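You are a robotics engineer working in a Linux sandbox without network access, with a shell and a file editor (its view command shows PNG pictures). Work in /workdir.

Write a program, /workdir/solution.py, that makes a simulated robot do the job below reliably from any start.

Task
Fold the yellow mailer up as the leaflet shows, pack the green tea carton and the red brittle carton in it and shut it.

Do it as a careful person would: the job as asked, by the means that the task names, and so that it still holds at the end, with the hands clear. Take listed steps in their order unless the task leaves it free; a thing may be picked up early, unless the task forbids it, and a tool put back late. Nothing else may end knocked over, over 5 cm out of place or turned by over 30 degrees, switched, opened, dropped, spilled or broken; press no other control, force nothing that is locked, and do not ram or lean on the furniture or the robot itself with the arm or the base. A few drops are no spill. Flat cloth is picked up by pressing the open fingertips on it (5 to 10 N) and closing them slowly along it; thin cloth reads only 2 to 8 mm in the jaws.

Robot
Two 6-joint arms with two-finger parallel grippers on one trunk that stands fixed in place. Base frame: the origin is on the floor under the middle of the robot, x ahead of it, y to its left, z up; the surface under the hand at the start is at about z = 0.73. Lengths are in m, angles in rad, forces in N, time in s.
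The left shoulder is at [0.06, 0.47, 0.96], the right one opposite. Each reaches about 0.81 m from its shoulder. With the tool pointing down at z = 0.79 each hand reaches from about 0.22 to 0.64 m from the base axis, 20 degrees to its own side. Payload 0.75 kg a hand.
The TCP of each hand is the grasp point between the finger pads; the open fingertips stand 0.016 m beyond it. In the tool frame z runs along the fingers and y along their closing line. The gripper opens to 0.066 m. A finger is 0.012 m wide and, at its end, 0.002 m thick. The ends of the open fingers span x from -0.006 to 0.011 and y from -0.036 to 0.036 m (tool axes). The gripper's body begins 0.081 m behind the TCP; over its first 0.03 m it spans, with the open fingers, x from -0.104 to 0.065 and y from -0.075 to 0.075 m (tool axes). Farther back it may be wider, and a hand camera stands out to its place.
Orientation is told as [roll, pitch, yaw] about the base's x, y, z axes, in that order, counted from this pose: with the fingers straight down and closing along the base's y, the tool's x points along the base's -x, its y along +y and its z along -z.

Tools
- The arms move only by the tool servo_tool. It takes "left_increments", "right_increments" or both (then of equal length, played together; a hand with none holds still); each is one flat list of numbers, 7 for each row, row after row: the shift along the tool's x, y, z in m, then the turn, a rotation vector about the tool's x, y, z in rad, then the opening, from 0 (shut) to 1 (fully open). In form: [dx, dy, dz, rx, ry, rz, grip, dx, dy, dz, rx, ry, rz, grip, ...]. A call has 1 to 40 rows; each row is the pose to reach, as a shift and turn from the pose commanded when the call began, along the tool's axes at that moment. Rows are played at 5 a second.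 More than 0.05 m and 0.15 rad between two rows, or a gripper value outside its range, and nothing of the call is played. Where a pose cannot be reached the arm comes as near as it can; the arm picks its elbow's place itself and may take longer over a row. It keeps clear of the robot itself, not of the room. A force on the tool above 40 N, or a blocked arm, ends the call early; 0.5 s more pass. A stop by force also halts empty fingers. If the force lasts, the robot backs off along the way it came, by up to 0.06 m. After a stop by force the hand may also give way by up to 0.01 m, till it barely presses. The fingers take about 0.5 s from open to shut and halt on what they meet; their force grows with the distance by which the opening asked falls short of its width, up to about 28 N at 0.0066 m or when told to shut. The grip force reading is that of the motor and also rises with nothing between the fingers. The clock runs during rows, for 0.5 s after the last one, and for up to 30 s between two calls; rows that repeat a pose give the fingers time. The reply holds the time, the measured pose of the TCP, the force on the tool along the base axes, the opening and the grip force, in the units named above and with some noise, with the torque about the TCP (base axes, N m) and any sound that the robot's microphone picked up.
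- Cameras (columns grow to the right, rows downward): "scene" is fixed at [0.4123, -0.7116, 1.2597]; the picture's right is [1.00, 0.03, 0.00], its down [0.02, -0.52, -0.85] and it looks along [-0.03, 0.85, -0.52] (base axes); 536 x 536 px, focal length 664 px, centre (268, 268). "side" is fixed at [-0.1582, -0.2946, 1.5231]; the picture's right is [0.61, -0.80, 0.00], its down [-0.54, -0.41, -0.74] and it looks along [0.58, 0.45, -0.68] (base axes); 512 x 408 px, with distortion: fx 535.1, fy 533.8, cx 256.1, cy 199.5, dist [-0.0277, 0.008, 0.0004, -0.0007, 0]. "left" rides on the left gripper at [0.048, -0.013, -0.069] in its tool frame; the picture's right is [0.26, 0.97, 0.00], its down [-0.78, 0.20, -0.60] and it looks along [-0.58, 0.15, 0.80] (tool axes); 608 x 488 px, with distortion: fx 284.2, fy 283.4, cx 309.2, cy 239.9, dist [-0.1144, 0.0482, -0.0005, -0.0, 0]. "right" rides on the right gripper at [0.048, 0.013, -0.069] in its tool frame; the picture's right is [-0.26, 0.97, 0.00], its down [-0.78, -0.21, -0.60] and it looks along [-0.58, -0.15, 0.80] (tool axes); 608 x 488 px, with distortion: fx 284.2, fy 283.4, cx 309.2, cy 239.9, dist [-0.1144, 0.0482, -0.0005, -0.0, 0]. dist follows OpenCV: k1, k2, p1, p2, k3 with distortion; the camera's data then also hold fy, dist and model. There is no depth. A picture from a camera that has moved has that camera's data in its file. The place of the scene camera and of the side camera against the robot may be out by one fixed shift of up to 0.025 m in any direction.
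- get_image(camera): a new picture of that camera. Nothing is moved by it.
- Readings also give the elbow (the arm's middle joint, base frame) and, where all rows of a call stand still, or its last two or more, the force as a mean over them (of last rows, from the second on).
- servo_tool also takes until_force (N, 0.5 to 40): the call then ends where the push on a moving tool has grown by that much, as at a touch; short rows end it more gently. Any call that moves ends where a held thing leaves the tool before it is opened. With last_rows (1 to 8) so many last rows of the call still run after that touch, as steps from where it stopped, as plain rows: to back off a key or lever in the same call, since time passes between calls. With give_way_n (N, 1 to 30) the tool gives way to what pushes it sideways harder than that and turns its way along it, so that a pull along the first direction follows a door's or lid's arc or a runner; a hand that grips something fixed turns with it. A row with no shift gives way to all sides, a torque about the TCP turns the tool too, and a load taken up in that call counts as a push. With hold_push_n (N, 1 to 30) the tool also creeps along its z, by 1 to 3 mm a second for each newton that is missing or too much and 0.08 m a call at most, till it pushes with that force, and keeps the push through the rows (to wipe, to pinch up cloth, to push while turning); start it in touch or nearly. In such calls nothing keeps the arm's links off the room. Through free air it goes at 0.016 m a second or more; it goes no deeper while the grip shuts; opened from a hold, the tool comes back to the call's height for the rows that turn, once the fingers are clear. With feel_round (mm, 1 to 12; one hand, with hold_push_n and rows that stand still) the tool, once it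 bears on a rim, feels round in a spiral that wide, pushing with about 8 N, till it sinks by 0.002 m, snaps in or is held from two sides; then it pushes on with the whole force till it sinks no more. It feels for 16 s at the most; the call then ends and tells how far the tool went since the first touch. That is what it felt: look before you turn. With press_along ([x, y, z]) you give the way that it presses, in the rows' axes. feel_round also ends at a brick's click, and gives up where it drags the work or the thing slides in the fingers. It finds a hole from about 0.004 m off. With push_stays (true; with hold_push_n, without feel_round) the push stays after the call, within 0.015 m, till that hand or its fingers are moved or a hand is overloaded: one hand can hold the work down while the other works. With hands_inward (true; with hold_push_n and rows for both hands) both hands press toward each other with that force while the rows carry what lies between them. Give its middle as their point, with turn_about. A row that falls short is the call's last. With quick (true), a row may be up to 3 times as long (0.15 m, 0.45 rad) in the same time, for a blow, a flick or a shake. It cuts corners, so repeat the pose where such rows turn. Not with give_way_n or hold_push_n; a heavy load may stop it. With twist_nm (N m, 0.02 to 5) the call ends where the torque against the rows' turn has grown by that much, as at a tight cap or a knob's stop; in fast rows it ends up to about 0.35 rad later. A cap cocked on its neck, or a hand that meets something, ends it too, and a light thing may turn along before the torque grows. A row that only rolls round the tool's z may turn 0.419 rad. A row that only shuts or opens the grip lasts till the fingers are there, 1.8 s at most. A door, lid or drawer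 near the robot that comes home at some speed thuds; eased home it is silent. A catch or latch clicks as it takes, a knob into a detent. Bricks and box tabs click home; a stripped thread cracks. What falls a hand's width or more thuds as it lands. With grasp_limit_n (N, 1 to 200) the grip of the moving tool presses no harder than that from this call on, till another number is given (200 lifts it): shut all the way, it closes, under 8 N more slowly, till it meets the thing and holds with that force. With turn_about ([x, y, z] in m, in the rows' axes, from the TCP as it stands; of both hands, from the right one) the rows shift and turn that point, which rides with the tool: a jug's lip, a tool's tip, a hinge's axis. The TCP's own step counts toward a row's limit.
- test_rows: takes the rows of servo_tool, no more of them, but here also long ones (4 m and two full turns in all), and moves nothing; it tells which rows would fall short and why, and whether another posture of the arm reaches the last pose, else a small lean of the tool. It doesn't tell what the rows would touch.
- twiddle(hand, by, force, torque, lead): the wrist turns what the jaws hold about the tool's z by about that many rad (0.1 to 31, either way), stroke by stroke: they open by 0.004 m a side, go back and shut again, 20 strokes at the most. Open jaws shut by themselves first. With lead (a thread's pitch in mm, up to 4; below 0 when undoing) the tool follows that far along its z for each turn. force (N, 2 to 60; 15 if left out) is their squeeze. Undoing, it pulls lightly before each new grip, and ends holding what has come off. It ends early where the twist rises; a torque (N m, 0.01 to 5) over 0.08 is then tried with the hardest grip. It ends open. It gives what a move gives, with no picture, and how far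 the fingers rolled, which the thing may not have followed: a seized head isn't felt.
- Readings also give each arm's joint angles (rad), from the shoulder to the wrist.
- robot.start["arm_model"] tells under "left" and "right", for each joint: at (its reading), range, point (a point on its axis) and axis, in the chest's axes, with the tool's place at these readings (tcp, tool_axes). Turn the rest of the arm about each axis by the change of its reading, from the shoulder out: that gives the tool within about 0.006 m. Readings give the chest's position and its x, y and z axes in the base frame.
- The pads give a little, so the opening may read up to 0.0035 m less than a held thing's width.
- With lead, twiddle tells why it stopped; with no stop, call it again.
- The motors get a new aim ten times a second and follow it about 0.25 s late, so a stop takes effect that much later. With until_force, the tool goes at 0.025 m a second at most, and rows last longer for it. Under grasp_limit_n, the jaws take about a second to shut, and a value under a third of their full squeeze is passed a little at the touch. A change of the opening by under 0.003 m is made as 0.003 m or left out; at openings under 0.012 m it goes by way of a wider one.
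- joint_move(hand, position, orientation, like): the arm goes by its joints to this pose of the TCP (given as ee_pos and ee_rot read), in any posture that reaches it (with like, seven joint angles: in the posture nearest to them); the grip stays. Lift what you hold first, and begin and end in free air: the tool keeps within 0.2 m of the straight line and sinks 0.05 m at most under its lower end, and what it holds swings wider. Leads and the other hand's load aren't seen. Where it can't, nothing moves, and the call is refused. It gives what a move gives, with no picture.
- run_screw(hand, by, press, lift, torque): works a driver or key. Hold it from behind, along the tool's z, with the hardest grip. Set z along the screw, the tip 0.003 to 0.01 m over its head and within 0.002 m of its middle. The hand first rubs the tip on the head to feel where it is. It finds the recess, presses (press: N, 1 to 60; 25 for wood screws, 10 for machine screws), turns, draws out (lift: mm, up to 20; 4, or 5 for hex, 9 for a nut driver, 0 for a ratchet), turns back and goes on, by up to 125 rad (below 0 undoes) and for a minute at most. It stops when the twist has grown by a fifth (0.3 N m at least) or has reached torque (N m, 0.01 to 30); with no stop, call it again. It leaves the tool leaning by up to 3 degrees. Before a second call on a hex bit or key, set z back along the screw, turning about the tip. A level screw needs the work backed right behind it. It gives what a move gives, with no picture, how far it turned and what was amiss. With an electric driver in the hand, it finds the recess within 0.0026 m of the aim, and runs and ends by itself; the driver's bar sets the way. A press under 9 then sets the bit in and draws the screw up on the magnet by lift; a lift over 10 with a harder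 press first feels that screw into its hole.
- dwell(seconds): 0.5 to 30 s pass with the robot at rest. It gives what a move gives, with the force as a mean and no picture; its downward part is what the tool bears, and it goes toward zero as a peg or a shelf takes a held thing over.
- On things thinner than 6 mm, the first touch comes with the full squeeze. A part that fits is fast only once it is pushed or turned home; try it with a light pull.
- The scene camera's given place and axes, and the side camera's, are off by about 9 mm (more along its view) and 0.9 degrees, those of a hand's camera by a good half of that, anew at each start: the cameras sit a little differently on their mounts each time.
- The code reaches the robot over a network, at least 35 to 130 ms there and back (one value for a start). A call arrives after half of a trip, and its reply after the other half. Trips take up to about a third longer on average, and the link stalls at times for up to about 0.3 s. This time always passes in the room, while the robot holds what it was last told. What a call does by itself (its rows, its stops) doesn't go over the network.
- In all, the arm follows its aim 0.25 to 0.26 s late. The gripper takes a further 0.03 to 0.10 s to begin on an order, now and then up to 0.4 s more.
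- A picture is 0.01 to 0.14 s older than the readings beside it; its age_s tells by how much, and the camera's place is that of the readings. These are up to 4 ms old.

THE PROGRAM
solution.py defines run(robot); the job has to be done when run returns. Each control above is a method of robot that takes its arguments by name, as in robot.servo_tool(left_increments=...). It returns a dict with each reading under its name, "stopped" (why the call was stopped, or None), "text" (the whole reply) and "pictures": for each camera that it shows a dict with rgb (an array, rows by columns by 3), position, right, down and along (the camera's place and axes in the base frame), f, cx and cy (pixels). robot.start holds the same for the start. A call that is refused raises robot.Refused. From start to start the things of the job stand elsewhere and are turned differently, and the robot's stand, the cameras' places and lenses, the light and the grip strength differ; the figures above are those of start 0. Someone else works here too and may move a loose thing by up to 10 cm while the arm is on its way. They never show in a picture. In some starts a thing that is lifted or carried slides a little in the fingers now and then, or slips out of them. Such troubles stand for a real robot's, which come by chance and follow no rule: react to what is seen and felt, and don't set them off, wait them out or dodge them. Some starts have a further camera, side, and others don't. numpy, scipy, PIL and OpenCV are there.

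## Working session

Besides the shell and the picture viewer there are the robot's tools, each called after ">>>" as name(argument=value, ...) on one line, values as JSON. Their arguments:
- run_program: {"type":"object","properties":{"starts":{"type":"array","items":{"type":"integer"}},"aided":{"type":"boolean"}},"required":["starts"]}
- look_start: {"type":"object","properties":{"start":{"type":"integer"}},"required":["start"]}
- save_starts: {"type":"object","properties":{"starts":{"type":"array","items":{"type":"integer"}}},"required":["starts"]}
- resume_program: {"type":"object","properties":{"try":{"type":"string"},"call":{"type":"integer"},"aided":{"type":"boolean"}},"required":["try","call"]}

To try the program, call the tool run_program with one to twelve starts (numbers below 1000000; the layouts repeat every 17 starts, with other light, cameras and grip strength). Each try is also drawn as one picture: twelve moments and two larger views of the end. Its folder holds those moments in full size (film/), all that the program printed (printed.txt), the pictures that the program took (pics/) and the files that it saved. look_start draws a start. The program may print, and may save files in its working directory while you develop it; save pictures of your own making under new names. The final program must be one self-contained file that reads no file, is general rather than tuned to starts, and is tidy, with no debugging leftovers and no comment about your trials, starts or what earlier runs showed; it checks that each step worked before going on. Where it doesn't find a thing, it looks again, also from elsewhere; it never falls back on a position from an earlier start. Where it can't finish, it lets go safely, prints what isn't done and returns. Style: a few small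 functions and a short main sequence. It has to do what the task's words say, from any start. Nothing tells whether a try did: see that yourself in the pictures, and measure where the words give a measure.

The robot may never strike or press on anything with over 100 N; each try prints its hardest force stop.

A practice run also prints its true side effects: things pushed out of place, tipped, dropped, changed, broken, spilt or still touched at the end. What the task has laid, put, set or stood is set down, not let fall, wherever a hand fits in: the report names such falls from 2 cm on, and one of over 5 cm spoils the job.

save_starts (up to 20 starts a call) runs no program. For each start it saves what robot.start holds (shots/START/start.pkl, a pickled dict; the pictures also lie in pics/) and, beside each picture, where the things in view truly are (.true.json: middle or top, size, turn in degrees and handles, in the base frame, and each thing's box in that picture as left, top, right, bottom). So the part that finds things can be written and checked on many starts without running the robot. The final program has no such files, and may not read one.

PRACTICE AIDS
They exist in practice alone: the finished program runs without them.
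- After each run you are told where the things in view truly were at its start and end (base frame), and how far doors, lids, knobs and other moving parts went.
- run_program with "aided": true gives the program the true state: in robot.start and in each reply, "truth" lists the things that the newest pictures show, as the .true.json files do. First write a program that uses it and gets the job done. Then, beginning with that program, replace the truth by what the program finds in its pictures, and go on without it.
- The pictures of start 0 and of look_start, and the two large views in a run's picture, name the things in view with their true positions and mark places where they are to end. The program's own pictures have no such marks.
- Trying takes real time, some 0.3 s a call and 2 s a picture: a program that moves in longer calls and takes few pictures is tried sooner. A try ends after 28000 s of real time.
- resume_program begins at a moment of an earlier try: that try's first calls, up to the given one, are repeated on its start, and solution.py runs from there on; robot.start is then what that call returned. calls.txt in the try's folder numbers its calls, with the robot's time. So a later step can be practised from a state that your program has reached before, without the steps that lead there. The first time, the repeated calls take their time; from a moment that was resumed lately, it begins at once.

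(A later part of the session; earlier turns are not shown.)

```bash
    way = [at(slope + share * (46 - slope), tuck + share * (deepest - tuck)) for share in np.linspace(0, 1, 10)]
    cell.move(right=[at(slope, tuck, 10, 12, 20)] + way + way[-1:] * 2); say(cell, 'bent', 'right')
    cell.move(right=[at(48, deepest, 2), at(54, deepest, 0), at(62, deepest, 0)] + [at(62, deepest, 0)] * 2); say(cell, 'in', 'right')
    cell.move(right=[at(70, deepest - 6, 0)] * 2); say(cell, 'in', 'right')
    cell.move(right=[at(70, 100, 0, 4, 5), at(70, 100, 0, 15)])
    cell.move(right=[shifted(cell, 'right', (-20, 0, 70))], left=[behind_box(cell, 14, 10, step=8), behind_box(cell, 25, 130, step=25)])
    cell.angles = {**with_lid(cell, 67), 'tuck flap': 100}
    survey(cell, 'right', 'lid', 'tuck flap')
    check(tuck_is_in(cell), 'the tuck flap is not inside')


def press_lid(cell):
    def at(slope, clear=3., **more):
        return over_box(cell, swung('lid', (212, 0, -clear), with_lid(cell, slope)), 5, **more)
    now = lid_slope(cell)
    way = [at(now, 60, step=None), at(now, 20, step=25)] + [at(slope) for slope in np.linspace(now, 90, 4)]
    cell.move(right=way + [at(90, push=-UP * 5)] * 25); say(cell, 'pressed', 'right')
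    cell.move(right=[at(90), at(90, 15, step=4), at(90, 90, step=25)])
    cell.move(**{side: [aloft(cell, side)] for side in SIDES})
    cell.angles = {**with_lid(cell, 89), 'tuck flap': 90}
    survey(cell, 'right', 'lid', 'tuck flap', *WINGS)
    check(lid_slope(cell) > 84 and tuck_is_in(cell) and wings_are_in(cell), 'the lid does not stay shut')
E
cat > p/m_main.py <<'E'


# ---------------------------------------------------------------- the job

def withdraw(cell):
    """Lets go of whatever the hands hold, a carton only once it is down, and takes them clear."""
    for carton in (RED, GREEN):
        if holds(cell, carton):
            height = (cell.arms[carton.side].where()[2, 3] - TABLE) * 1000 - 23
            with suppress(Trouble):
                cell.move(True, {'until_force': 20}, **{carton.side: [shifted(cell, carton.side, (0, 0, -height), 8)]})
    for side, arm in cell.arms.items():
        here = shifted(cell, side, (0, 0, 0))
        here = here._replace(grip=max(here.grip, min(1, arm.width / OPENING + 0.2)))
        out = unit(0.4 * UP - here.pose[:3, 2]) * 0.07
        for keys in ([here] * 4, [here._replace(pose=pose(out) @ here.pose)], [here._replace(pose=pose(out + 0.05 * UP) @ here.pose)]):
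            with suppress(Trouble):
                cell.move(options=FIRM, **{side: keys})
    for side in SIDES:
        with suppress(Trouble):
            cell.move(**{side: [key(side, on_table(0.36, 0.1, 0), (-10, 210, 190), -85, 32, 180, 1, step=None)]})


def persist(cell, step, loose):
    """Does a step; after a mishap it looks at the mailer anew, where these creases may have moved, and tries again."""
    for attempt in range(4):
        try:
            if attempt and step is not calibrate:
                survey(cell, 'left', *loose)
            return step(cell)
        except Trouble as trouble:
            print(f'Trouble: {trouble}.'); say(cell, 'TROUBLE')
            withdraw(cell)
    raise Trouble('gave up')


def side_creases(side):
    return [f'{side} {name}' for name in ('outer wall', 'wall top', 'inner wall', 'back ear', 'front ear')]


STEPS = (
    ('find the mailer', calibrate, ()),
    ('put the red carton aside', partial(park, carton=RED), ()),
    ('put the green carton aside', partial(park, carton=GREEN), ()),
    ('lift the lid', lift_lid, ('back wall', 'left lid wing')),
    ('raise the front wall', raise_front_wall, ('back wall', 'front wall', 'left lid wing')),
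    ('raise the back wall', raise_back_wall, ('back wall', 'front wall')),
    ('fold the left side', partial(fold_side, side='left'), ('back wall', *side_creases('left'))),
    ('fold the right side', partial(fold_side, side='right'), side_creases('right')),
    ('fetch the red carton', fetch_red, ()),
    ('pack the green carton', partial(pack, carton=GREEN, level=0.0026), ()),
    ('pack the red carton', partial(pack, carton=RED, level=0.0216), ()),
    ('fold the tuck flap', fold_tuck, ('lid', 'tuck flap')),
    ('tuck the wings in', tuck_wings, ('lid', *WINGS, 'tuck flap')),
    ('tuck the flap in', steer_tuck, ('lid', 'tuck flap', *WINGS)),
    ('press the lid shut', press_lid, ('lid', 'tuck flap', *WINGS)))


def run(robot):
    cell = Cell(robot)
    for number, (_, step, loose) in enumerate(STEPS):
        try:
            persist(cell, step, loose)
        except Trouble:
            print('Not done:', '; '.join(name for name, _, _ in STEPS[number:]) + '.')
            return
    print('The mailer is folded, packed and shut.')
E
sed -i 's/^from itertools import product/from functools import partial\nfrom itertools import product/' p/a_geom.py
cat > p/x21.py <<'E'
def H(): 'hits' in globals() and hits()
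def go(cell, first=0, last=99):
    for number, (name, step, loose) in list(enumerate(STEPS))[first:last]:
        print('##', number, name, flush=True)
        try: persist(cell, step, loose)
        except Trouble: print('NOT DONE', name); return
        H(); keep(cell, f's{number+1}')
        if 'save' in globals(): save(f's{number+1}')
    print('DONE'); cell.robot.dwell(seconds=5); peek(cell, 'scene')
def run(robot):
    quiet(); go(Cell(Spy(robot)))
E
grep -n "def say" -A8 p/dev.py | head -3; ./mkp p/x21.py; (time python3 rep.py p/x21.py "r = sim.Robot(0); cell = Cell(Spy(r)); go(cell)") 2>&1 | cut -c1-190
```

```text
26:def say(cell, label='', side=None):
27-    K = cell.robot.known; m = K.get('yellow mailer'); s = ''
28-    if side:
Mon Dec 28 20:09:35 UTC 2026
## 0 find the mailer
     misfit [0. 0.]
     misfit [0.2 0.4 0.2 0.6]
     misfit [0.3 0.5 0.2 0.8 0.2 0.3]
     misfit [0.2 0.7 0.2 0.9 0.3 0.7 0.2 0.4]
     misfit [0.2 0.7 0.3 0.9 0.4 0.7 0.2 0.4 0.2 0.9]
     misfit [0.2 0.8 0.3 0.9 0.4 0.7 0.2 0.4 0.2 0.9 0.1 0.4]
## 1 put the red carton aside
34 t25 gripped err 0,0,0 w42 F -3,-1,7 | 307,149 -24 | 
     red 422,-199,730 -43 true 422,-197,739 137 tilt 0
36 t29 set err 0,0,0 w42 F -23,-16,9 | 307,149 -24 | 
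     red 560,-135,730 0 true 559,-135,738 -180 tilt 0
   HITS red brittle carton/r.p f 8
## 2 put the green carton aside
## 3 lift the lid
49   SEE 221 0.79 313,148,-21 moved 3,28,-21 vs -1,-2,0 
55   SEE 225 0.80 313,147,-21 moved 3,27,-21 vs -1,-2,0 
61   SEE 225 0.80 313,147,-21 moved 3,27,-21 vs -1,-2,0 
67   SEE 226 0.80 313,148,-20 moved 3,28,-20 vs -1,-2,0 
Trouble: the mailer does not slide into place.
67 t60 TROUBLE  | 314,149 -20 | 
79   SEE 262 0.79 313,147,-20 moved 0,0,0 vs 0,-2,0 
85   SEE 226 0.80 314,148,-20 moved -1,28,-20 vs -1,-2,0 
91   SEE 223 0.79 315,148,-20 moved -1,28,-20 vs -1,-2,0 
97   SEE 224 0.79 315,148,-19 moved -1,28,-19 vs -1,-2,0 
103   SEE 223 0.79 315,148,-19 moved -1,28,-19 vs -1,-2,0 
Trouble: the mailer does not slide into place.
103 t96 TROUBLE  | 315,149 -19 | 
115   SEE 260 0.78 315,148,-19 moved 0,0,0 vs 0,-2,0 
121   SEE 223 0.79 316,148,-19 moved -3,28,-19 vs -1,-2,0 
127   SEE 224 0.79 316,148,-19 moved -2,28,-19 vs -1,-2,0 
133   SEE 224 0.79 316,147,-19 moved -2,27,-19 vs -1,-2,0 
139   SEE 223 0.79 316,148,-19 moved -2,28,-19 vs 0,-2,0 
Trouble: the mailer does not slide into place.
139 t133 TROUBLE  | 316,150 -19 | 
151   SEE 255 0.78 316,148,-19 moved 0,0,0 vs 0,-2,0 
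157   SEE 226 0.80 316,148,-19 moved -3,28,-19 vs -1,-2,0 
163   SEE 225 0.79 316,148,-19 moved -3,28,-19 vs -1,-2,0 
169   SEE 224 0.79 316,148,-19 moved -3,28,-19 vs -1,-2,0 
175   SEE 223 0.79 316,148,-19 moved -3,28,-19 vs -1,-2,0 
Trouble: the mailer does not slide into place.
175 t169 TROUBLE  | 317,149 -19 | 
NOT DONE lift the lid
   HITS RBE/r.f 8 LOW/l.f 9 table/r.f 21 RLW/r.f 2

real	1m30.126s
user	1m57.225s
sys	0m1.443s
```

```bash
cd /workdir; (time python3 rep.py p/x21.py "r = sim.Robot(0, mu=.7); cell = Cell(Spy(r)); go(cell)") 2>&1 | cut -c1-190 | grep -v misfit
```

```text
## 0 find the mailer
## 1 put the red carton aside
34 t25 gripped err 0,0,0 w42 F -3,-1,7 | 307,149 -24 | 
     red 422,-199,730 -43 true 422,-197,739 137 tilt 0
36 t29 set err 0,0,0 w42 F -23,-16,9 | 307,149 -24 | 
     red 560,-135,730 0 true 559,-135,738 -180 tilt 0
   HITS red brittle carton/r.p f 8
## 2 put the green carton aside
## 3 lift the lid
49   SEE 199 0.74 311,124,-3 moved 1,4,-3 vs -1,-2,0 
55   SEE 175 0.68 310,122,-2 moved 0,2,-2 vs -1,-2,0 
56 t53 hold err 2,1,4 w-2 F -13,-14,34 | 311,125 -2 | 
61   SEE 142 0.79 311,123,-2 moved 0,0,0 vs -1,-2,0 
62 t60 pried err -1,3,-4 w66 F 0,5,-3 | 311,125 -1 | LLW 43
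67   SEE 158 0.81 311,123,-1 moved 0,0,0 vs -1,-2,0 LLW 19
69 t71 hold err 1,2,5 w-2 F -5,-16,38 | 312,127 -2 | LLW 19
71 t85 swung err 17,9,2 w66 F 10,10,-7 | 319,126 -6 tilt 3 | BW 89 lid 27 LLW 65 RFE 2.7 ROW 2.8 RLW -6.5
76   SEE 76 0.53 321,125,-7 moved 10,2,-5 vs 1,-1,0 BW 50(46) lid 1(9) LLW 34
   HITS RBE/r.f 15 LOW/l.f 16 ROW/r.f 10 RLW/r.f 14 LLW/l.p f 8 LLW/l.f 10 base/r.f 19 r.rail/RLW 2 r.block/TF ~5mm r.block/lid ~9mm
## 4 raise the front wall
83   SEE 177 0.69 384,119,-1 moved -4,-1,-1 vs 0,-2,0 lid 7(9)
86 t115 tilted err -1,-1,-2 w2 F -12,2,5 | 365,122 -1 tilt 43 | FW 43 BW 50 lid 5.8 LLW -25 RFE 0.7 ROW 0.0 RLW -0.7
93   SEE 147 0.71 371,111,1 moved -13,-9,1 vs -1,-2,0 FW 17 BW 44
94 t130 hold err 2,1,5 w-2 F -14,-16,36 | 374,115 1 | FW 18 BW 44 lid 7.7 LLW 0.1
96 t143 over err -3,-7,8 w66 F -14,11,18 | 376,116 1 | FW 146 LFE -4.9 RFE -4.6
101   SEE 116 0.66 375,114,0 moved 4,3,0 vs -1,-2,0 LFE -12(-1) RFE -2
   HITS ROW/r.f 20 LOW/l.f 18 FW/r.f 22 LLW/l.p f 54 LLW/l.f 45 r.rail/ROW ~1mm r.rail/RWT ~8mm r.rail/RIW ~12mm base/r.f 18 FW/l.p f 8 FW/l.f 14
## 5 raise the back wall
103 t150 hold err 2,1,5 w66 F -11,-12,38 | 377,118 0 | FW 86 LFE -1.1 RFE -1.1
106 t169 over err 10,-3,10 w-2 F 13,-3,0 | 367,121 4 | BW 134 lid 12
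111   SEE 156 0.66 360,119,6 moved -15,5,5 vs 0,-2,0 BW 77 LFE -3
   HITS RIW/r.f 21 l.cam/table ~2mm LLW/l.f 2 lid/l.f 9 BW/l.f 24
## 6 fold the left side
113 t181 pinch err -1,0,0 w2 F -2,-4,7 | 359,121 6 | FW 90 BW 74
116 t193 ear over err -1,2,-2 w-2 F -10,8,11 | 379,120 -1 | LBE 147
119 t208 ear over err 3,3,-3 w-2 F 9,1,-8 | 375,123 1 | LFE 145 LBE 88
124   SEE 147 0.66 375,120,0 moved -2,0,0 vs 0,-2,0 
126 t215 lifted err 0,0,0 w66 F -9,3,12 | 377,79 1 tilt 8 | FW 85 lid 9.8 LFE 85 ROW 2.6 RWT 1.9
127 t218 down err 0,0,0 w66 F -9,3,11 | 373,116 1 | FW 90 LOW 7.4 LWT 4.6 LIW 4.1 ROW 0.0
128 t225 up err 2,0,1 w66 F -10,7,10 | 373,116 1 | LFE 89 LOW 79 LWT 38 LIW 28
133   SEE 114 0.58 371,115,1 moved -4,-5,0 vs -2,-1,0 LFE 74(86) LOW 47(41) LWT 11(17) LIW 5(11) RFE -5(-1)
138   SEE 183 0.65 370,112,1 moved -1,-3,0 vs 0,-2,0 FW 85 LFE 70(85) LOW 41 LWT 22(17) LIW 7(11)
139 t236 back held err 1,0,0 w2 F 14,9,3 | 371,115 1 | FW 86 BW 87 lid 6.7 LFE 85 LOW 41 LWT 17 LIW 11 RLW -3.6
142 t250 squeeze err 30,1,38 w25 F -9,21,49 | 391,95 0 | BW 89 TF 23 LFE 83 LBE 78 LOW 19 LWT 99 LIW 30
144 t253 slid err 12,-8,12 w10 F 5,0,7 | 381,103 -0 | BW 87 lid 9.0 LFE 89 LBE 89 LOW 12 LWT 91 LIW 78 RLW -1.4
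145 t255 squeeze err 11,-8,12 w3 F 2,0,6 | 379,105 -1 | LOW 8.8 LWT 88 LIW 81
147 t258 slid err 10,-7,12 w3 F 2,0,7 | 379,106 -1 | 
148 t260 squeeze err 10,-7,12 w3 F 1,1,6 | 379,106 -1 | 
150 t263 slid err 10,-7,12 w3 F 2,1,7 | 379,106 -1 | 
151 t265 squeeze err 10,-7,12 w3 F 1,2,6 | 379,106 -1 | FW 84 LWT 86 LIW 83
153 t268 slid err 10,-7,12 w3 F 1,2,7 | 379,106 -1 | 
154 t270 squeeze err 10,-6,12 w3 F 0,3,7 | 379,106 -1 | 
156 t273 slid err 10,-6,12 w3 F 1,2,7 | 378,107 -1 | 
157 t275 squeeze err 10,-6,12 w2 F 0,3,7 | 378,107 -1 | 
159 t278 slid err 10,-6,12 w3 F 0,3,7 | 378,107 -1 | 
160 t280 out err 0,0,0 w26 F 1,1,-9 | 375,107 0 tilt 1 | FW 82 LFE 85 LOW 33 LWT 58 LIW 51
Trouble: the left tabs have not clicked home.
160 t280 TROUBLE  | 375,107 0 tilt 1 | 
172   SEE 151 0.57 354,103,-12 moved -16,-9,-13 vs -1,-2,0 FW 81 BW 78 TF -0(23) LFE 87 LBE 89 LOW 32 LWT 86(56) LIW 13(48)
173 t298 pinch err -1,1,1 w2 F 0,0,7 | 354,106 -12 | FW 90 BW 76 LWT 56 LIW 48
179   SEE 167 0.63 376,120,0 moved -1,0,0 vs -1,-2,0 FW 85 BW 73 TF -0(23) LWT 85(55) LIW 14(48)
180 t307 back held err 1,0,0 w2 F 14,9,3 | 378,122 -0 | FW 86 BW 87 lid 6.8 RLW -3.6
183 t320 squeeze err 3,-1,6 w2 F -5,9,7 | 380,122 -1 | lid -6.6 TF 118 LFE 91 LOW -0.0 LWT 77 LIW 86 RLW 3.6
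185 t323 slid err 3,-3,6 w4 F -4,6,5 | 380,122 -1 | LFE 94 LWT 80 LIW 83
186 t325 squeeze err 4,-1,7 w2 F -4,8,7 | 380,122 -1 | LFE 91 LWT 77
188 t328 slid err 4,-3,7 w4 F -4,6,5 | 380,122 -1 | LFE 94 LWT 79
189 t330 squeeze err 5,-2,7 w2 F -4,8,7 | 380,122 -1 | LFE 91 LWT 77
191 t333 slid err 5,-3,7 w4 F -3,6,5 | 380,122 -1 | LFE 93
192 t335 squeeze err 5,-2,8 w2 F -5,7,9 | 380,122 -1 | LFE 91 LBE 86 LIW 81
194 t338 slid err 4,-4,8 w4 F -4,6,8 | 380,122 -1 | LFE 94 LOW 2.0
195 t340 squeeze err 5,-2,8 w2 F -5,8,9 | 379,122 -1 | LFE 91 LBE 83 LOW 0.0
197 t343 slid err 5,-3,8 w4 F -4,6,7 | 379,122 -1 | LFE 93
198 t345 squeeze err 6,-2,8 w2 F -4,8,9 | 379,122 -1 | LFE 91
200 t348 slid err 6,-4,8 w4 F -3,6,7 | 379,122 -1 | LFE 94
201 t350 out err -1,-1,0 w26 F 1,1,-10 | 378,121 -0 | FW 82 lid 5.4 TF 70 LFE 85 LBE 81 LOW 26 LWT 56 LIW 49 RLW -2.9
Trouble: the left tabs have not clicked home.
201 t350 TROUBLE  | 378,121 -0 | 
213   SEE 157 0.56 363,116,-9 moved -13,-3,-9 vs -1,-2,0 BW 78 TF -0(70) LBE 80 LOW 27 LWT 84(56) LIW 15(49)
214 t368 pinch err -1,1,1 w2 F 0,0,7 | 362,119 -9 | FW 90 BW 77 lid 9.7 RLW 0.2
217 t374 lifted err 0,0,0 w66 F -9,3,12 | 378,81 0 tilt 8 | BW 74 ROW 2.7
218 t377 down err 0,0,0 w66 F -9,3,12 | 376,122 1 tilt 2 | LOW 28
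219 t384 up err 0,0,0 w66 F -10,7,9 | 375,120 1 | ROW 0.0
224   SEE 55 0.41 374,118,1 moved -3,-2,1 vs 0,-2,0 FW 90 BW 73 TF -0(69) LOW 29 LWT 7(55) LIW 3(49)
Trouble: the left side has not come up.
224 t387 TROUBLE  | 374,120 1 | 
236   SEE 168 0.58 374,118,1 moved 0,0,0 vs 0,-2,0 TF -0(69) LOW 33(28) LWT 87(55) LIW 9(49)
237 t404 pinch err 0,1,1 w2 F 1,0,7 | 374,120 1 | 
243   SEE 158 0.61 374,119,1 moved 0,0,0 vs 0,-2,0 TF -0(69) LOW 29 LWT 88(55) LIW 11(49)
244 t413 back held err 1,0,0 w3 F 15,10,3 | 375,121 0 | FW 86 BW 87 lid 6.3 RLW -3.4
247 t426 squeeze err 6,-7,13 w4 F -5,3,16 | 376,121 -0 | lid 9.3 TF 113 LFE 98 LOW 8.0 LWT 74 LIW 71
249 t429 slid err 6,-8,13 w6 F -4,4,13 | 376,121 -0 | 
250 t431 squeeze err 7,-4,12 w2 F -6,9,15 | 376,119 0 | lid 6.8 LFE 91 LBE 74 LOW 23 LWT 54 LIW 48
252 t434 slid err 10,-3,12 w3 F -1,4,11 | 377,119 -0 | TF 116 LBE 72
253 t436 squeeze err 8,-2,12 w2 F -5,8,13 | 377,118 -0 | LFE 88 LBE 74
255 t439 slid err 10,-2,11 w3 F 0,4,10 | 378,119 -1 | 
256 t441 squeeze err 8,-1,11 w2 F -4,8,12 | 378,119 -1 | LWT 52
258 t444 slid err 10,-1,10 w3 F 0,5,10 | 378,119 -1 | 
259 t446 squeeze err 8,-1,10 w2 F -4,8,12 | 378,119 -1 | LIW 46
261 t449 slid err 9,-1,10 w3 F -1,5,9 | 378,119 -1 | lid 4.8
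262 t451 squeeze err 8,-1,10 w2 F -4,8,11 | 378,119 -1 | 
264 t454 slid err 9,-1,10 w3 F -1,5,9 | 378,119 -1 | 
265 t456 out err 0,0,0 w26 F 1,1,-10 | 377,118 -0 | TF 70 LFE 85 LBE 77 LOW 26
Trouble: the left tabs have not clicked home.
265 t456 TROUBLE  | 377,118 -0 | 
NOT DONE fold the left side
   HITS FW/r.f 16 FW/r.p f 41 l.rail/table ~7mm LBE/l.f 15 l.cam/LFE ~11mm LFE/l.f 4 LIW/l.p f 23 LIW/l.f 80 BW/r.p f 31 RLW/r.p f 16 RBE/r.p f 12 l.block/TF 59 LBE/l.p f 33 l.block/lid 14 l

real	2m35.561s
user	3m0.783s
sys	0m1.167s
```

```bash
cd /workdir && ls && ls p runs | head -120 && wc -l p/*.py && cat mkp
```

```text
__pycache__
an1.py
an2.py
an3.py
an4.py
an5.py
an6.py
an7.py
an8.py
clear.py
fits.pkl
flat.py
geo.py
last
lib.py
mk
mkp
mont.py
old
p
pics
rep.py
replay.py
runs
shots
sim.py
solution.py
src
start0
t1.py
t2.py
t3.py
t4.py
t5.py
t6.py
t7.py
t8.py
v
p:
a_geom.py
b_arm.py
c_see.py
d_cell.py
dev.py
e_moves.py
f_fold.py
g_pack.py
h_shut.py
m_main.py
x1.py
x10.py
x11.py
x12.py
x13.py
x14.py
x15.py
x16.py
x17.py
x18.py
x19.py
x2.py
x20.py
x21.py
x3.py
x4.py
x5.py
x6.py
x7.py
x8.py
x9.py

runs:
002_start7
003_start14
004_start1
004_start13
005_start9
006_start9
007_start9
008_start9
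009_start9
010_start9
011_start9
012_start9
013_start9
014_start9
015_start0
016_start9
017_start9
018_start9
019_start9
020_start9
021_start9
022_start9
023_start9
024_start9
025_start9
026_start9
027_start9
028_start9
029_start0
029_start12
029_start14
029_start2
029_start5
029_start6
030_start9
031_start0
031_start16
031_start2
031_start4
031_start7
032_start0
032_start16
032_start2
032_start4
032_start7
033_start0
033_start4
033_start9
034_start9
035_start9
036_start9
037_start9
038_start9
039_start9
040_start9
041_start9
042_start9
043_start9
044_start9
045_start9
046_start9
047_start9
   131 p/a_geom.py
   139 p/b_arm.py
   278 p/c_see.py
   142 p/d_cell.py
   105 p/dev.py
   103 p/e_moves.py
   252 p/f_fold.py
   128 p/g_pack.py
   131 p/h_shut.py
    67 p/m_main.py
    24 p/x1.py
    22 p/x10.py
    21 p/x11.py
    35 p/x12.py
    52 p/x13.py
     7 p/x14.py
    28 p/x15.py
    17 p/x16.py
    29 p/x17.py
    26 p/x18.py
     2 p/x19.py
    17 p/x2.py
    13 p/x20.py
    11 p/x21.py
    22 p/x3.py
    31 p/x4.py
    20 p/x5.py
    36 p/x6.py
    32 p/x7.py
     7 p/x8.py
     9 p/x9.py
  1937 total
#!/bin/bash
cd /workdir; cat p/[a-w]_*.py p/dev.py "$@" > solution.py; python3 -m py_compile solution.py; date
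```

```bash
cd /workdir && cat p/a_geom.py p/b_arm.py
```

```text
"""Folds the yellow mailer, packs the two cartons in it and shuts it.

The mailer's frame has its origin under the middle of the floor panel, x toward the lid and y to
the left. Places on the mailer are given in mm and degrees for its left half and mirrored for the right.
"""
import re
from collections import namedtuple
from contextlib import suppress
from functools import partial
from itertools import product

import cv2
import numpy as np
from scipy.optimize import least_squares
from scipy.spatial.transform import Rotation

TABLE = 0.73
BOARD = 2.6
OPENING = 0.066
SIDES = {'left': 1, 'right': -1}
OTHER = {'left': 'right', 'right': 'left'}


class Trouble(Exception):
    """A step did not work out."""


def check(condition, complaint):
    if not condition:
        raise Trouble(complaint)


# ---------------------------------------------------------------- geometry

def exp(vector):
    return cv2.Rodrigues(np.asarray(vector, float))[0]


def log(matrix):
    return Rotation.from_matrix(matrix).as_rotvec()


def pose(place=(0, 0, 0), turn=np.eye(3)):
    result = np.eye(4)
    result[:3, :3], result[:3, 3] = turn, place
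    return result


def inv(frame):
    return pose(-frame[:3, :3].T @ frame[:3, 3], frame[:3, :3].T)


def apply(frame, points):
    return np.asarray(points) @ frame[:3, :3].T + frame[:3, 3]


def gap(a, b):
    """Shift and turn that lead from pose b to pose a."""
    return np.r_[a[:3, 3] - b[:3, 3], log(a[:3, :3] @ b[:3, :3].T)]


def moved(frame, change):
    return pose(frame[:3, 3] + change[:3], exp(change[3:]) @ frame[:3, :3])


def unit(vectors):
    return vectors / (np.linalg.norm(vectors, axis=-1, keepdims=True) + 1e-12)


def about(axis, degrees, point=(0, 0, 0)):
    """The turn about an axis through a point (mm)."""
    turn, point = exp(np.radians(degrees) * np.asarray(axis)), np.asarray(point) / 1000
    return pose(point - turn @ point, turn)


def on_table(x, y, degrees):
    return pose([x, y, TABLE], exp([0, 0, np.radians(degrees)]))


def heading(frame):
    return np.degrees(np.arctan2(frame[1, 0], frame[0, 0]))


# ---------------------------------------------------------------- the mailer

Panel = namedtuple('Panel', 'parent hinge axis outline')


def both_halves(half):
    return half + [(x, -y) for x, y in reversed(half)]


def make_panels():
    panels = {
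        'floor': Panel(None, None, None, both_halves([(-56.5, 93.2), (56.5, 93.2)])),
        'front wall': Panel('floor', (-56.5, 0), (0, 1, 0), both_halves(
            [(-110.5, 0.1), (-112, 5.3), (-115.8, 9.1), (-121, 10.5), (-121, 90), (-56.5, 90)])),
        'back wall': Panel('floor', (56.5, 0), (0, -1, 0), both_halves([(56.5, 90), (121.5, 90)])),
        'lid': Panel('back wall', (121.5, 0), (0, -1, 0), both_halves([(121.5, 82), (231.4, 82)])),
        'tuck flap': Panel('lid', (231.4, 0), (0, -1, 0), both_halves(
            [(231.4, 77.5), (269, 77.5), (279.5, 74.7), (287.2, 67), (290, 56.5)]))}
    ear = [(60, 90), (60, 138), (63, 142), (104, 142), (117, 117), (119, 90)]
    inner = [(-53.8, 165), (-51, 228.4), (-40, 228.4), (-38.5, 231), (-21, 231), (-19.5, 228.4)]
    inner += [(-x, y) for x, y in reversed(inner)]
    for side, sign in SIDES.items():
        for name, parent, outline in (
                ('front ear', 'front wall', [(-x, y) for x, y in reversed(ear)]),
                ('back ear', 'back wall', ear),
                ('outer wall', 'floor', [(-57.5, 93.2), (-57.5, 158.3), (57.5, 158.3), (57.5, 93.2)]),
                ('wall top', side + ' outer wall', [(-53.8, 158.3), (-53.8, 165), (53.8, 165), (53.8, 158.3)]),
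                ('inner wall', side + ' wall top', inner),
                ('lid wing', 'lid', [(124.6, 82), (127.5, 95), (134.6, 108), (147.8, 122), (170, 138),
                                     (205, 138), (224, 82)])):
            outline = [(x, sign * y) for x, y in outline][::sign]
            panels[f'{side} {name}'] = Panel(parent, (0, outline[0][1]), (sign, 0, 0), outline)
    return panels


PANELS = make_panels()
CREASES = list(PANELS)[1:]


def panel_frames(place, angles):
    """For each panel, the frame that takes points of the flat blank to where they are now."""
    frames = {'floor': place}
    for name in CREASES:
        parent, hinge, axis, _ = PANELS[name]
        frames[name] = frames[parent] @ about(axis, angles.get(name, 0), (*hinge, BOARD / 2))
    return frames


# ---------------------------------------------------------------- the arms

JOINTS = [0, 1, 3, 4, 5, 6]
STIFFNESS = np.array([100, 265, 227, 40, 80, 20.])
PLAY = np.array([.006, .011, .007, .003, .002, .004])
SAG = np.array([0, -.007, .002, 0, 0, 0])
POINTING_DOWN = np.diag([-1., 1., -1.])

Key = namedtuple('Key', 'pose grip push step')


def camera_pose(picture):
    axes = np.array([picture['right'], picture['down'], picture['along']]).T
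    return pose(picture['position'], Rotation.from_matrix(axes).as_matrix())


class Arm:
    """One arm's kinematics, its calibration and what it was last told."""

    def __init__(self, start, side):
        model, chest = start['arm_model'][side], np.array(start['chest position'])
        self.side = side
        self.home = np.array(model['at'])[JOINTS]
        self.limits = np.array(model['range'])[JOINTS].T + [[0.02], [-0.02]]
        self.points = np.array(model['point'])[JOINTS] + chest
        self.axes = unit(np.array(model['axis'])[JOINTS])
        self.tool = pose(model['tcp'] + chest, Rotation.from_matrix(np.array(model['tool_axes']).T).as_matrix())
        self.offsets = np.zeros(6)
        self.grip = min(1., start[side + '_width'] / OPENING)
        self.read(start)
        self.restart()
        self.mount = self.stated_mount = inv(self.reading) @ camera_pose(start['pictures'][side])

    def read(self, reply):
        turn = Rotation.from_euler('xyz', reply[self.side + '_ee_rot']).as_matrix() @ POINTING_DOWN
        self.reading = pose(reply[self.side + '_ee_pos'], turn)
        self.joints = self.solve(self.reading, np.array(reply[self.side + '_joint angles'])[JOINTS], 0.1)[0]
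        self.width = reply[self.side + '_width']

    def restart(self):
        """Takes the measured pose as the commanded one."""
        self.command, self.goal = self.reading, self.joints + self.offsets
        self.lead, self.push = np.zeros(6), np.zeros(3)

    def chain(self, joints):
        """The tool's pose and the Jacobian."""
        frame, points, axes = np.eye(4), [], []
        for point, axis, angle in zip(self.points, self.axes, joints - self.home):
            points.append(apply(frame, point))
            axes.append(frame[:3, :3] @ axis)
            turn = exp(axis * angle)
            frame = frame @ pose(point - turn @ point, turn)
        frame = frame @ self.tool
        return frame, np.r_[np.cross(axes, frame[:3, 3] - points).T, np.transpose(axes)]

    def forward(self, joints):
        return self.chain(joints)[0]

    def solve(self, target, joints, slack=0.):
        """The joints for a pose, near the given ones, and whether they reach it."""
        for _ in range(50):
            frame, jacobian = self.chain(joints)
            miss = gap(target, frame)
            if np.abs(miss).max() < 1e-5:
                return joints, True
            change = np.linalg.solve(jacobian.T @ jacobian + 1e-5 * np.eye(6), jacobian.T @ miss)
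            joints = joints + change * min(1, 0.3 / np.abs(change).max())
            joints = np.clip(joints, self.limits[0] - slack, self.limits[1] + slack)
        return joints, False

    def posture(self, target):
        """Joints for a pose with the wrist bent down, whatever the present ones are."""
        for swing, roll in product((0, SIDES[self.side] * 1.2), (0, 2, -2)):
            joints, reached = self.solve(target, np.array([0.9, 0.5, 1.2, swing, 1.2, roll]))
            if reached and abs(joints[3]) < 2.2 and joints[4] > -0.3:
                return joints
        raise Trouble(f'the {self.side} hand cannot reach {target[:3, 3].round(3)}')

    def where(self):
        return self.forward(self.joints + self.offsets)

    def route(self, keys):
        """Rows (joints, grip, push) through the keys: straight, or by the joints for a key with no step."""
        rows, joints, grip, push = [], self.goal, self.grip, self.push
        for key in keys:
            begin = self.forward(joints)
            if key.step is None:
                way = [joints, self.posture(key.pose)]
            else:
                way, change = [joints], gap(key.pose, begin)
                sizes = np.linalg.norm([change[:3] / key.step, change[3:] / 0.12, (key.push - push) / 8], axis=1)
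                count = max(1, int(np.ceil(sizes.max())))
                for part in np.outer(np.arange(1, count + 1) / count, change):
                    reached, found = self.solve(moved(begin, part), way[-1])
                    check(found, f'the {self.side} hand cannot reach {key.pose[:3, 3].round(3)}')
                    way.append(reached)
            way = [row for a, b in zip(way, way[1:]) for row in self.between(a, b)]
            for part, row in zip(np.arange(1, len(way) + 1) / len(way), way):
                rows.append((row, grip + part * (key.grip - grip), push + part * (key.push - push)))
            joints, grip, push = rows[-1]
        return rows

    def between(self, a, b):
        """Evenly spaced joints from a to b, close enough for the rows' limits."""
        for count in range(max(1, int(np.abs(b - a).max() / 0.2)), 200):
            way = np.linspace(a, b, count + 1)
            poses = [self.forward(joints) for joints in way]
            steps = np.array([gap(p, q) for p, q in zip(poses, poses[1:])])
            if np.linalg.norm(steps[:, :3], axis=1).max() < 0.038 and np.linalg.norm(steps[:, 3:], axis=1).max() < 0.125:
                break
        return list(way[1:])

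    def rejoin(self, rows):
        return [(joints, *rows[0][1:]) for joints in self.between(self.goal, rows[0][0])] + rows[1:]

    def increments(self, rows):
        """The rows as servo_tool takes them, led on for the joints' friction, their sag and the push."""
        numbers, origin = [], inv(self.command)
        for joints, self.grip, self.push in rows:
            self.lead = np.clip(self.lead + 3 * (joints - self.goal), -PLAY, PLAY)
            self.goal = joints
            strain = self.chain(joints)[1][:3].T @ self.push / STIFFNESS
            self.command = self.forward(joints - self.offsets + self.lead + SAG + strain)
            step = origin @ self.command
            numbers += [*step[:3, 3], *log(step[:3, :3]), np.clip(self.grip, 0, 1)]
        return [float(number) for number in numbers]


def key(side, frame, tip, toward, lean, spin=0, grip=0., finger=0, push=(0, 0, 0), step=12):
    """A pose of the hand with a fingertip at a place (mm) in a frame; mirrored for the right side.

    The fingers point down, leaning toward an azimuth. With spin 0 or 180 the jaws lie in the plane of
    the lean, and finger is 1 for the lower tip, -1 for the upper one and 0 for the middle between them.
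    """
    mirror = np.diag([1, SIDES[side], 1])
    turn = (about((0, 0, 1), toward - 90) @ about((1, 0, 0), lean))[:3, :3] @ POINTING_DOWN @ exp([0, 0, np.radians(spin)])
    point = np.array([0.003, -finger * np.cos(np.radians(spin)) * (grip * OPENING / 2 + 0.0005), 0.016])
    local = pose(mirror @ (np.array(tip) / 1000 - turn @ point), mirror @ turn @ mirror)
    return Key(frame @ local, grip, frame[:3, :3] @ mirror @ push, step and step / 1000)
```

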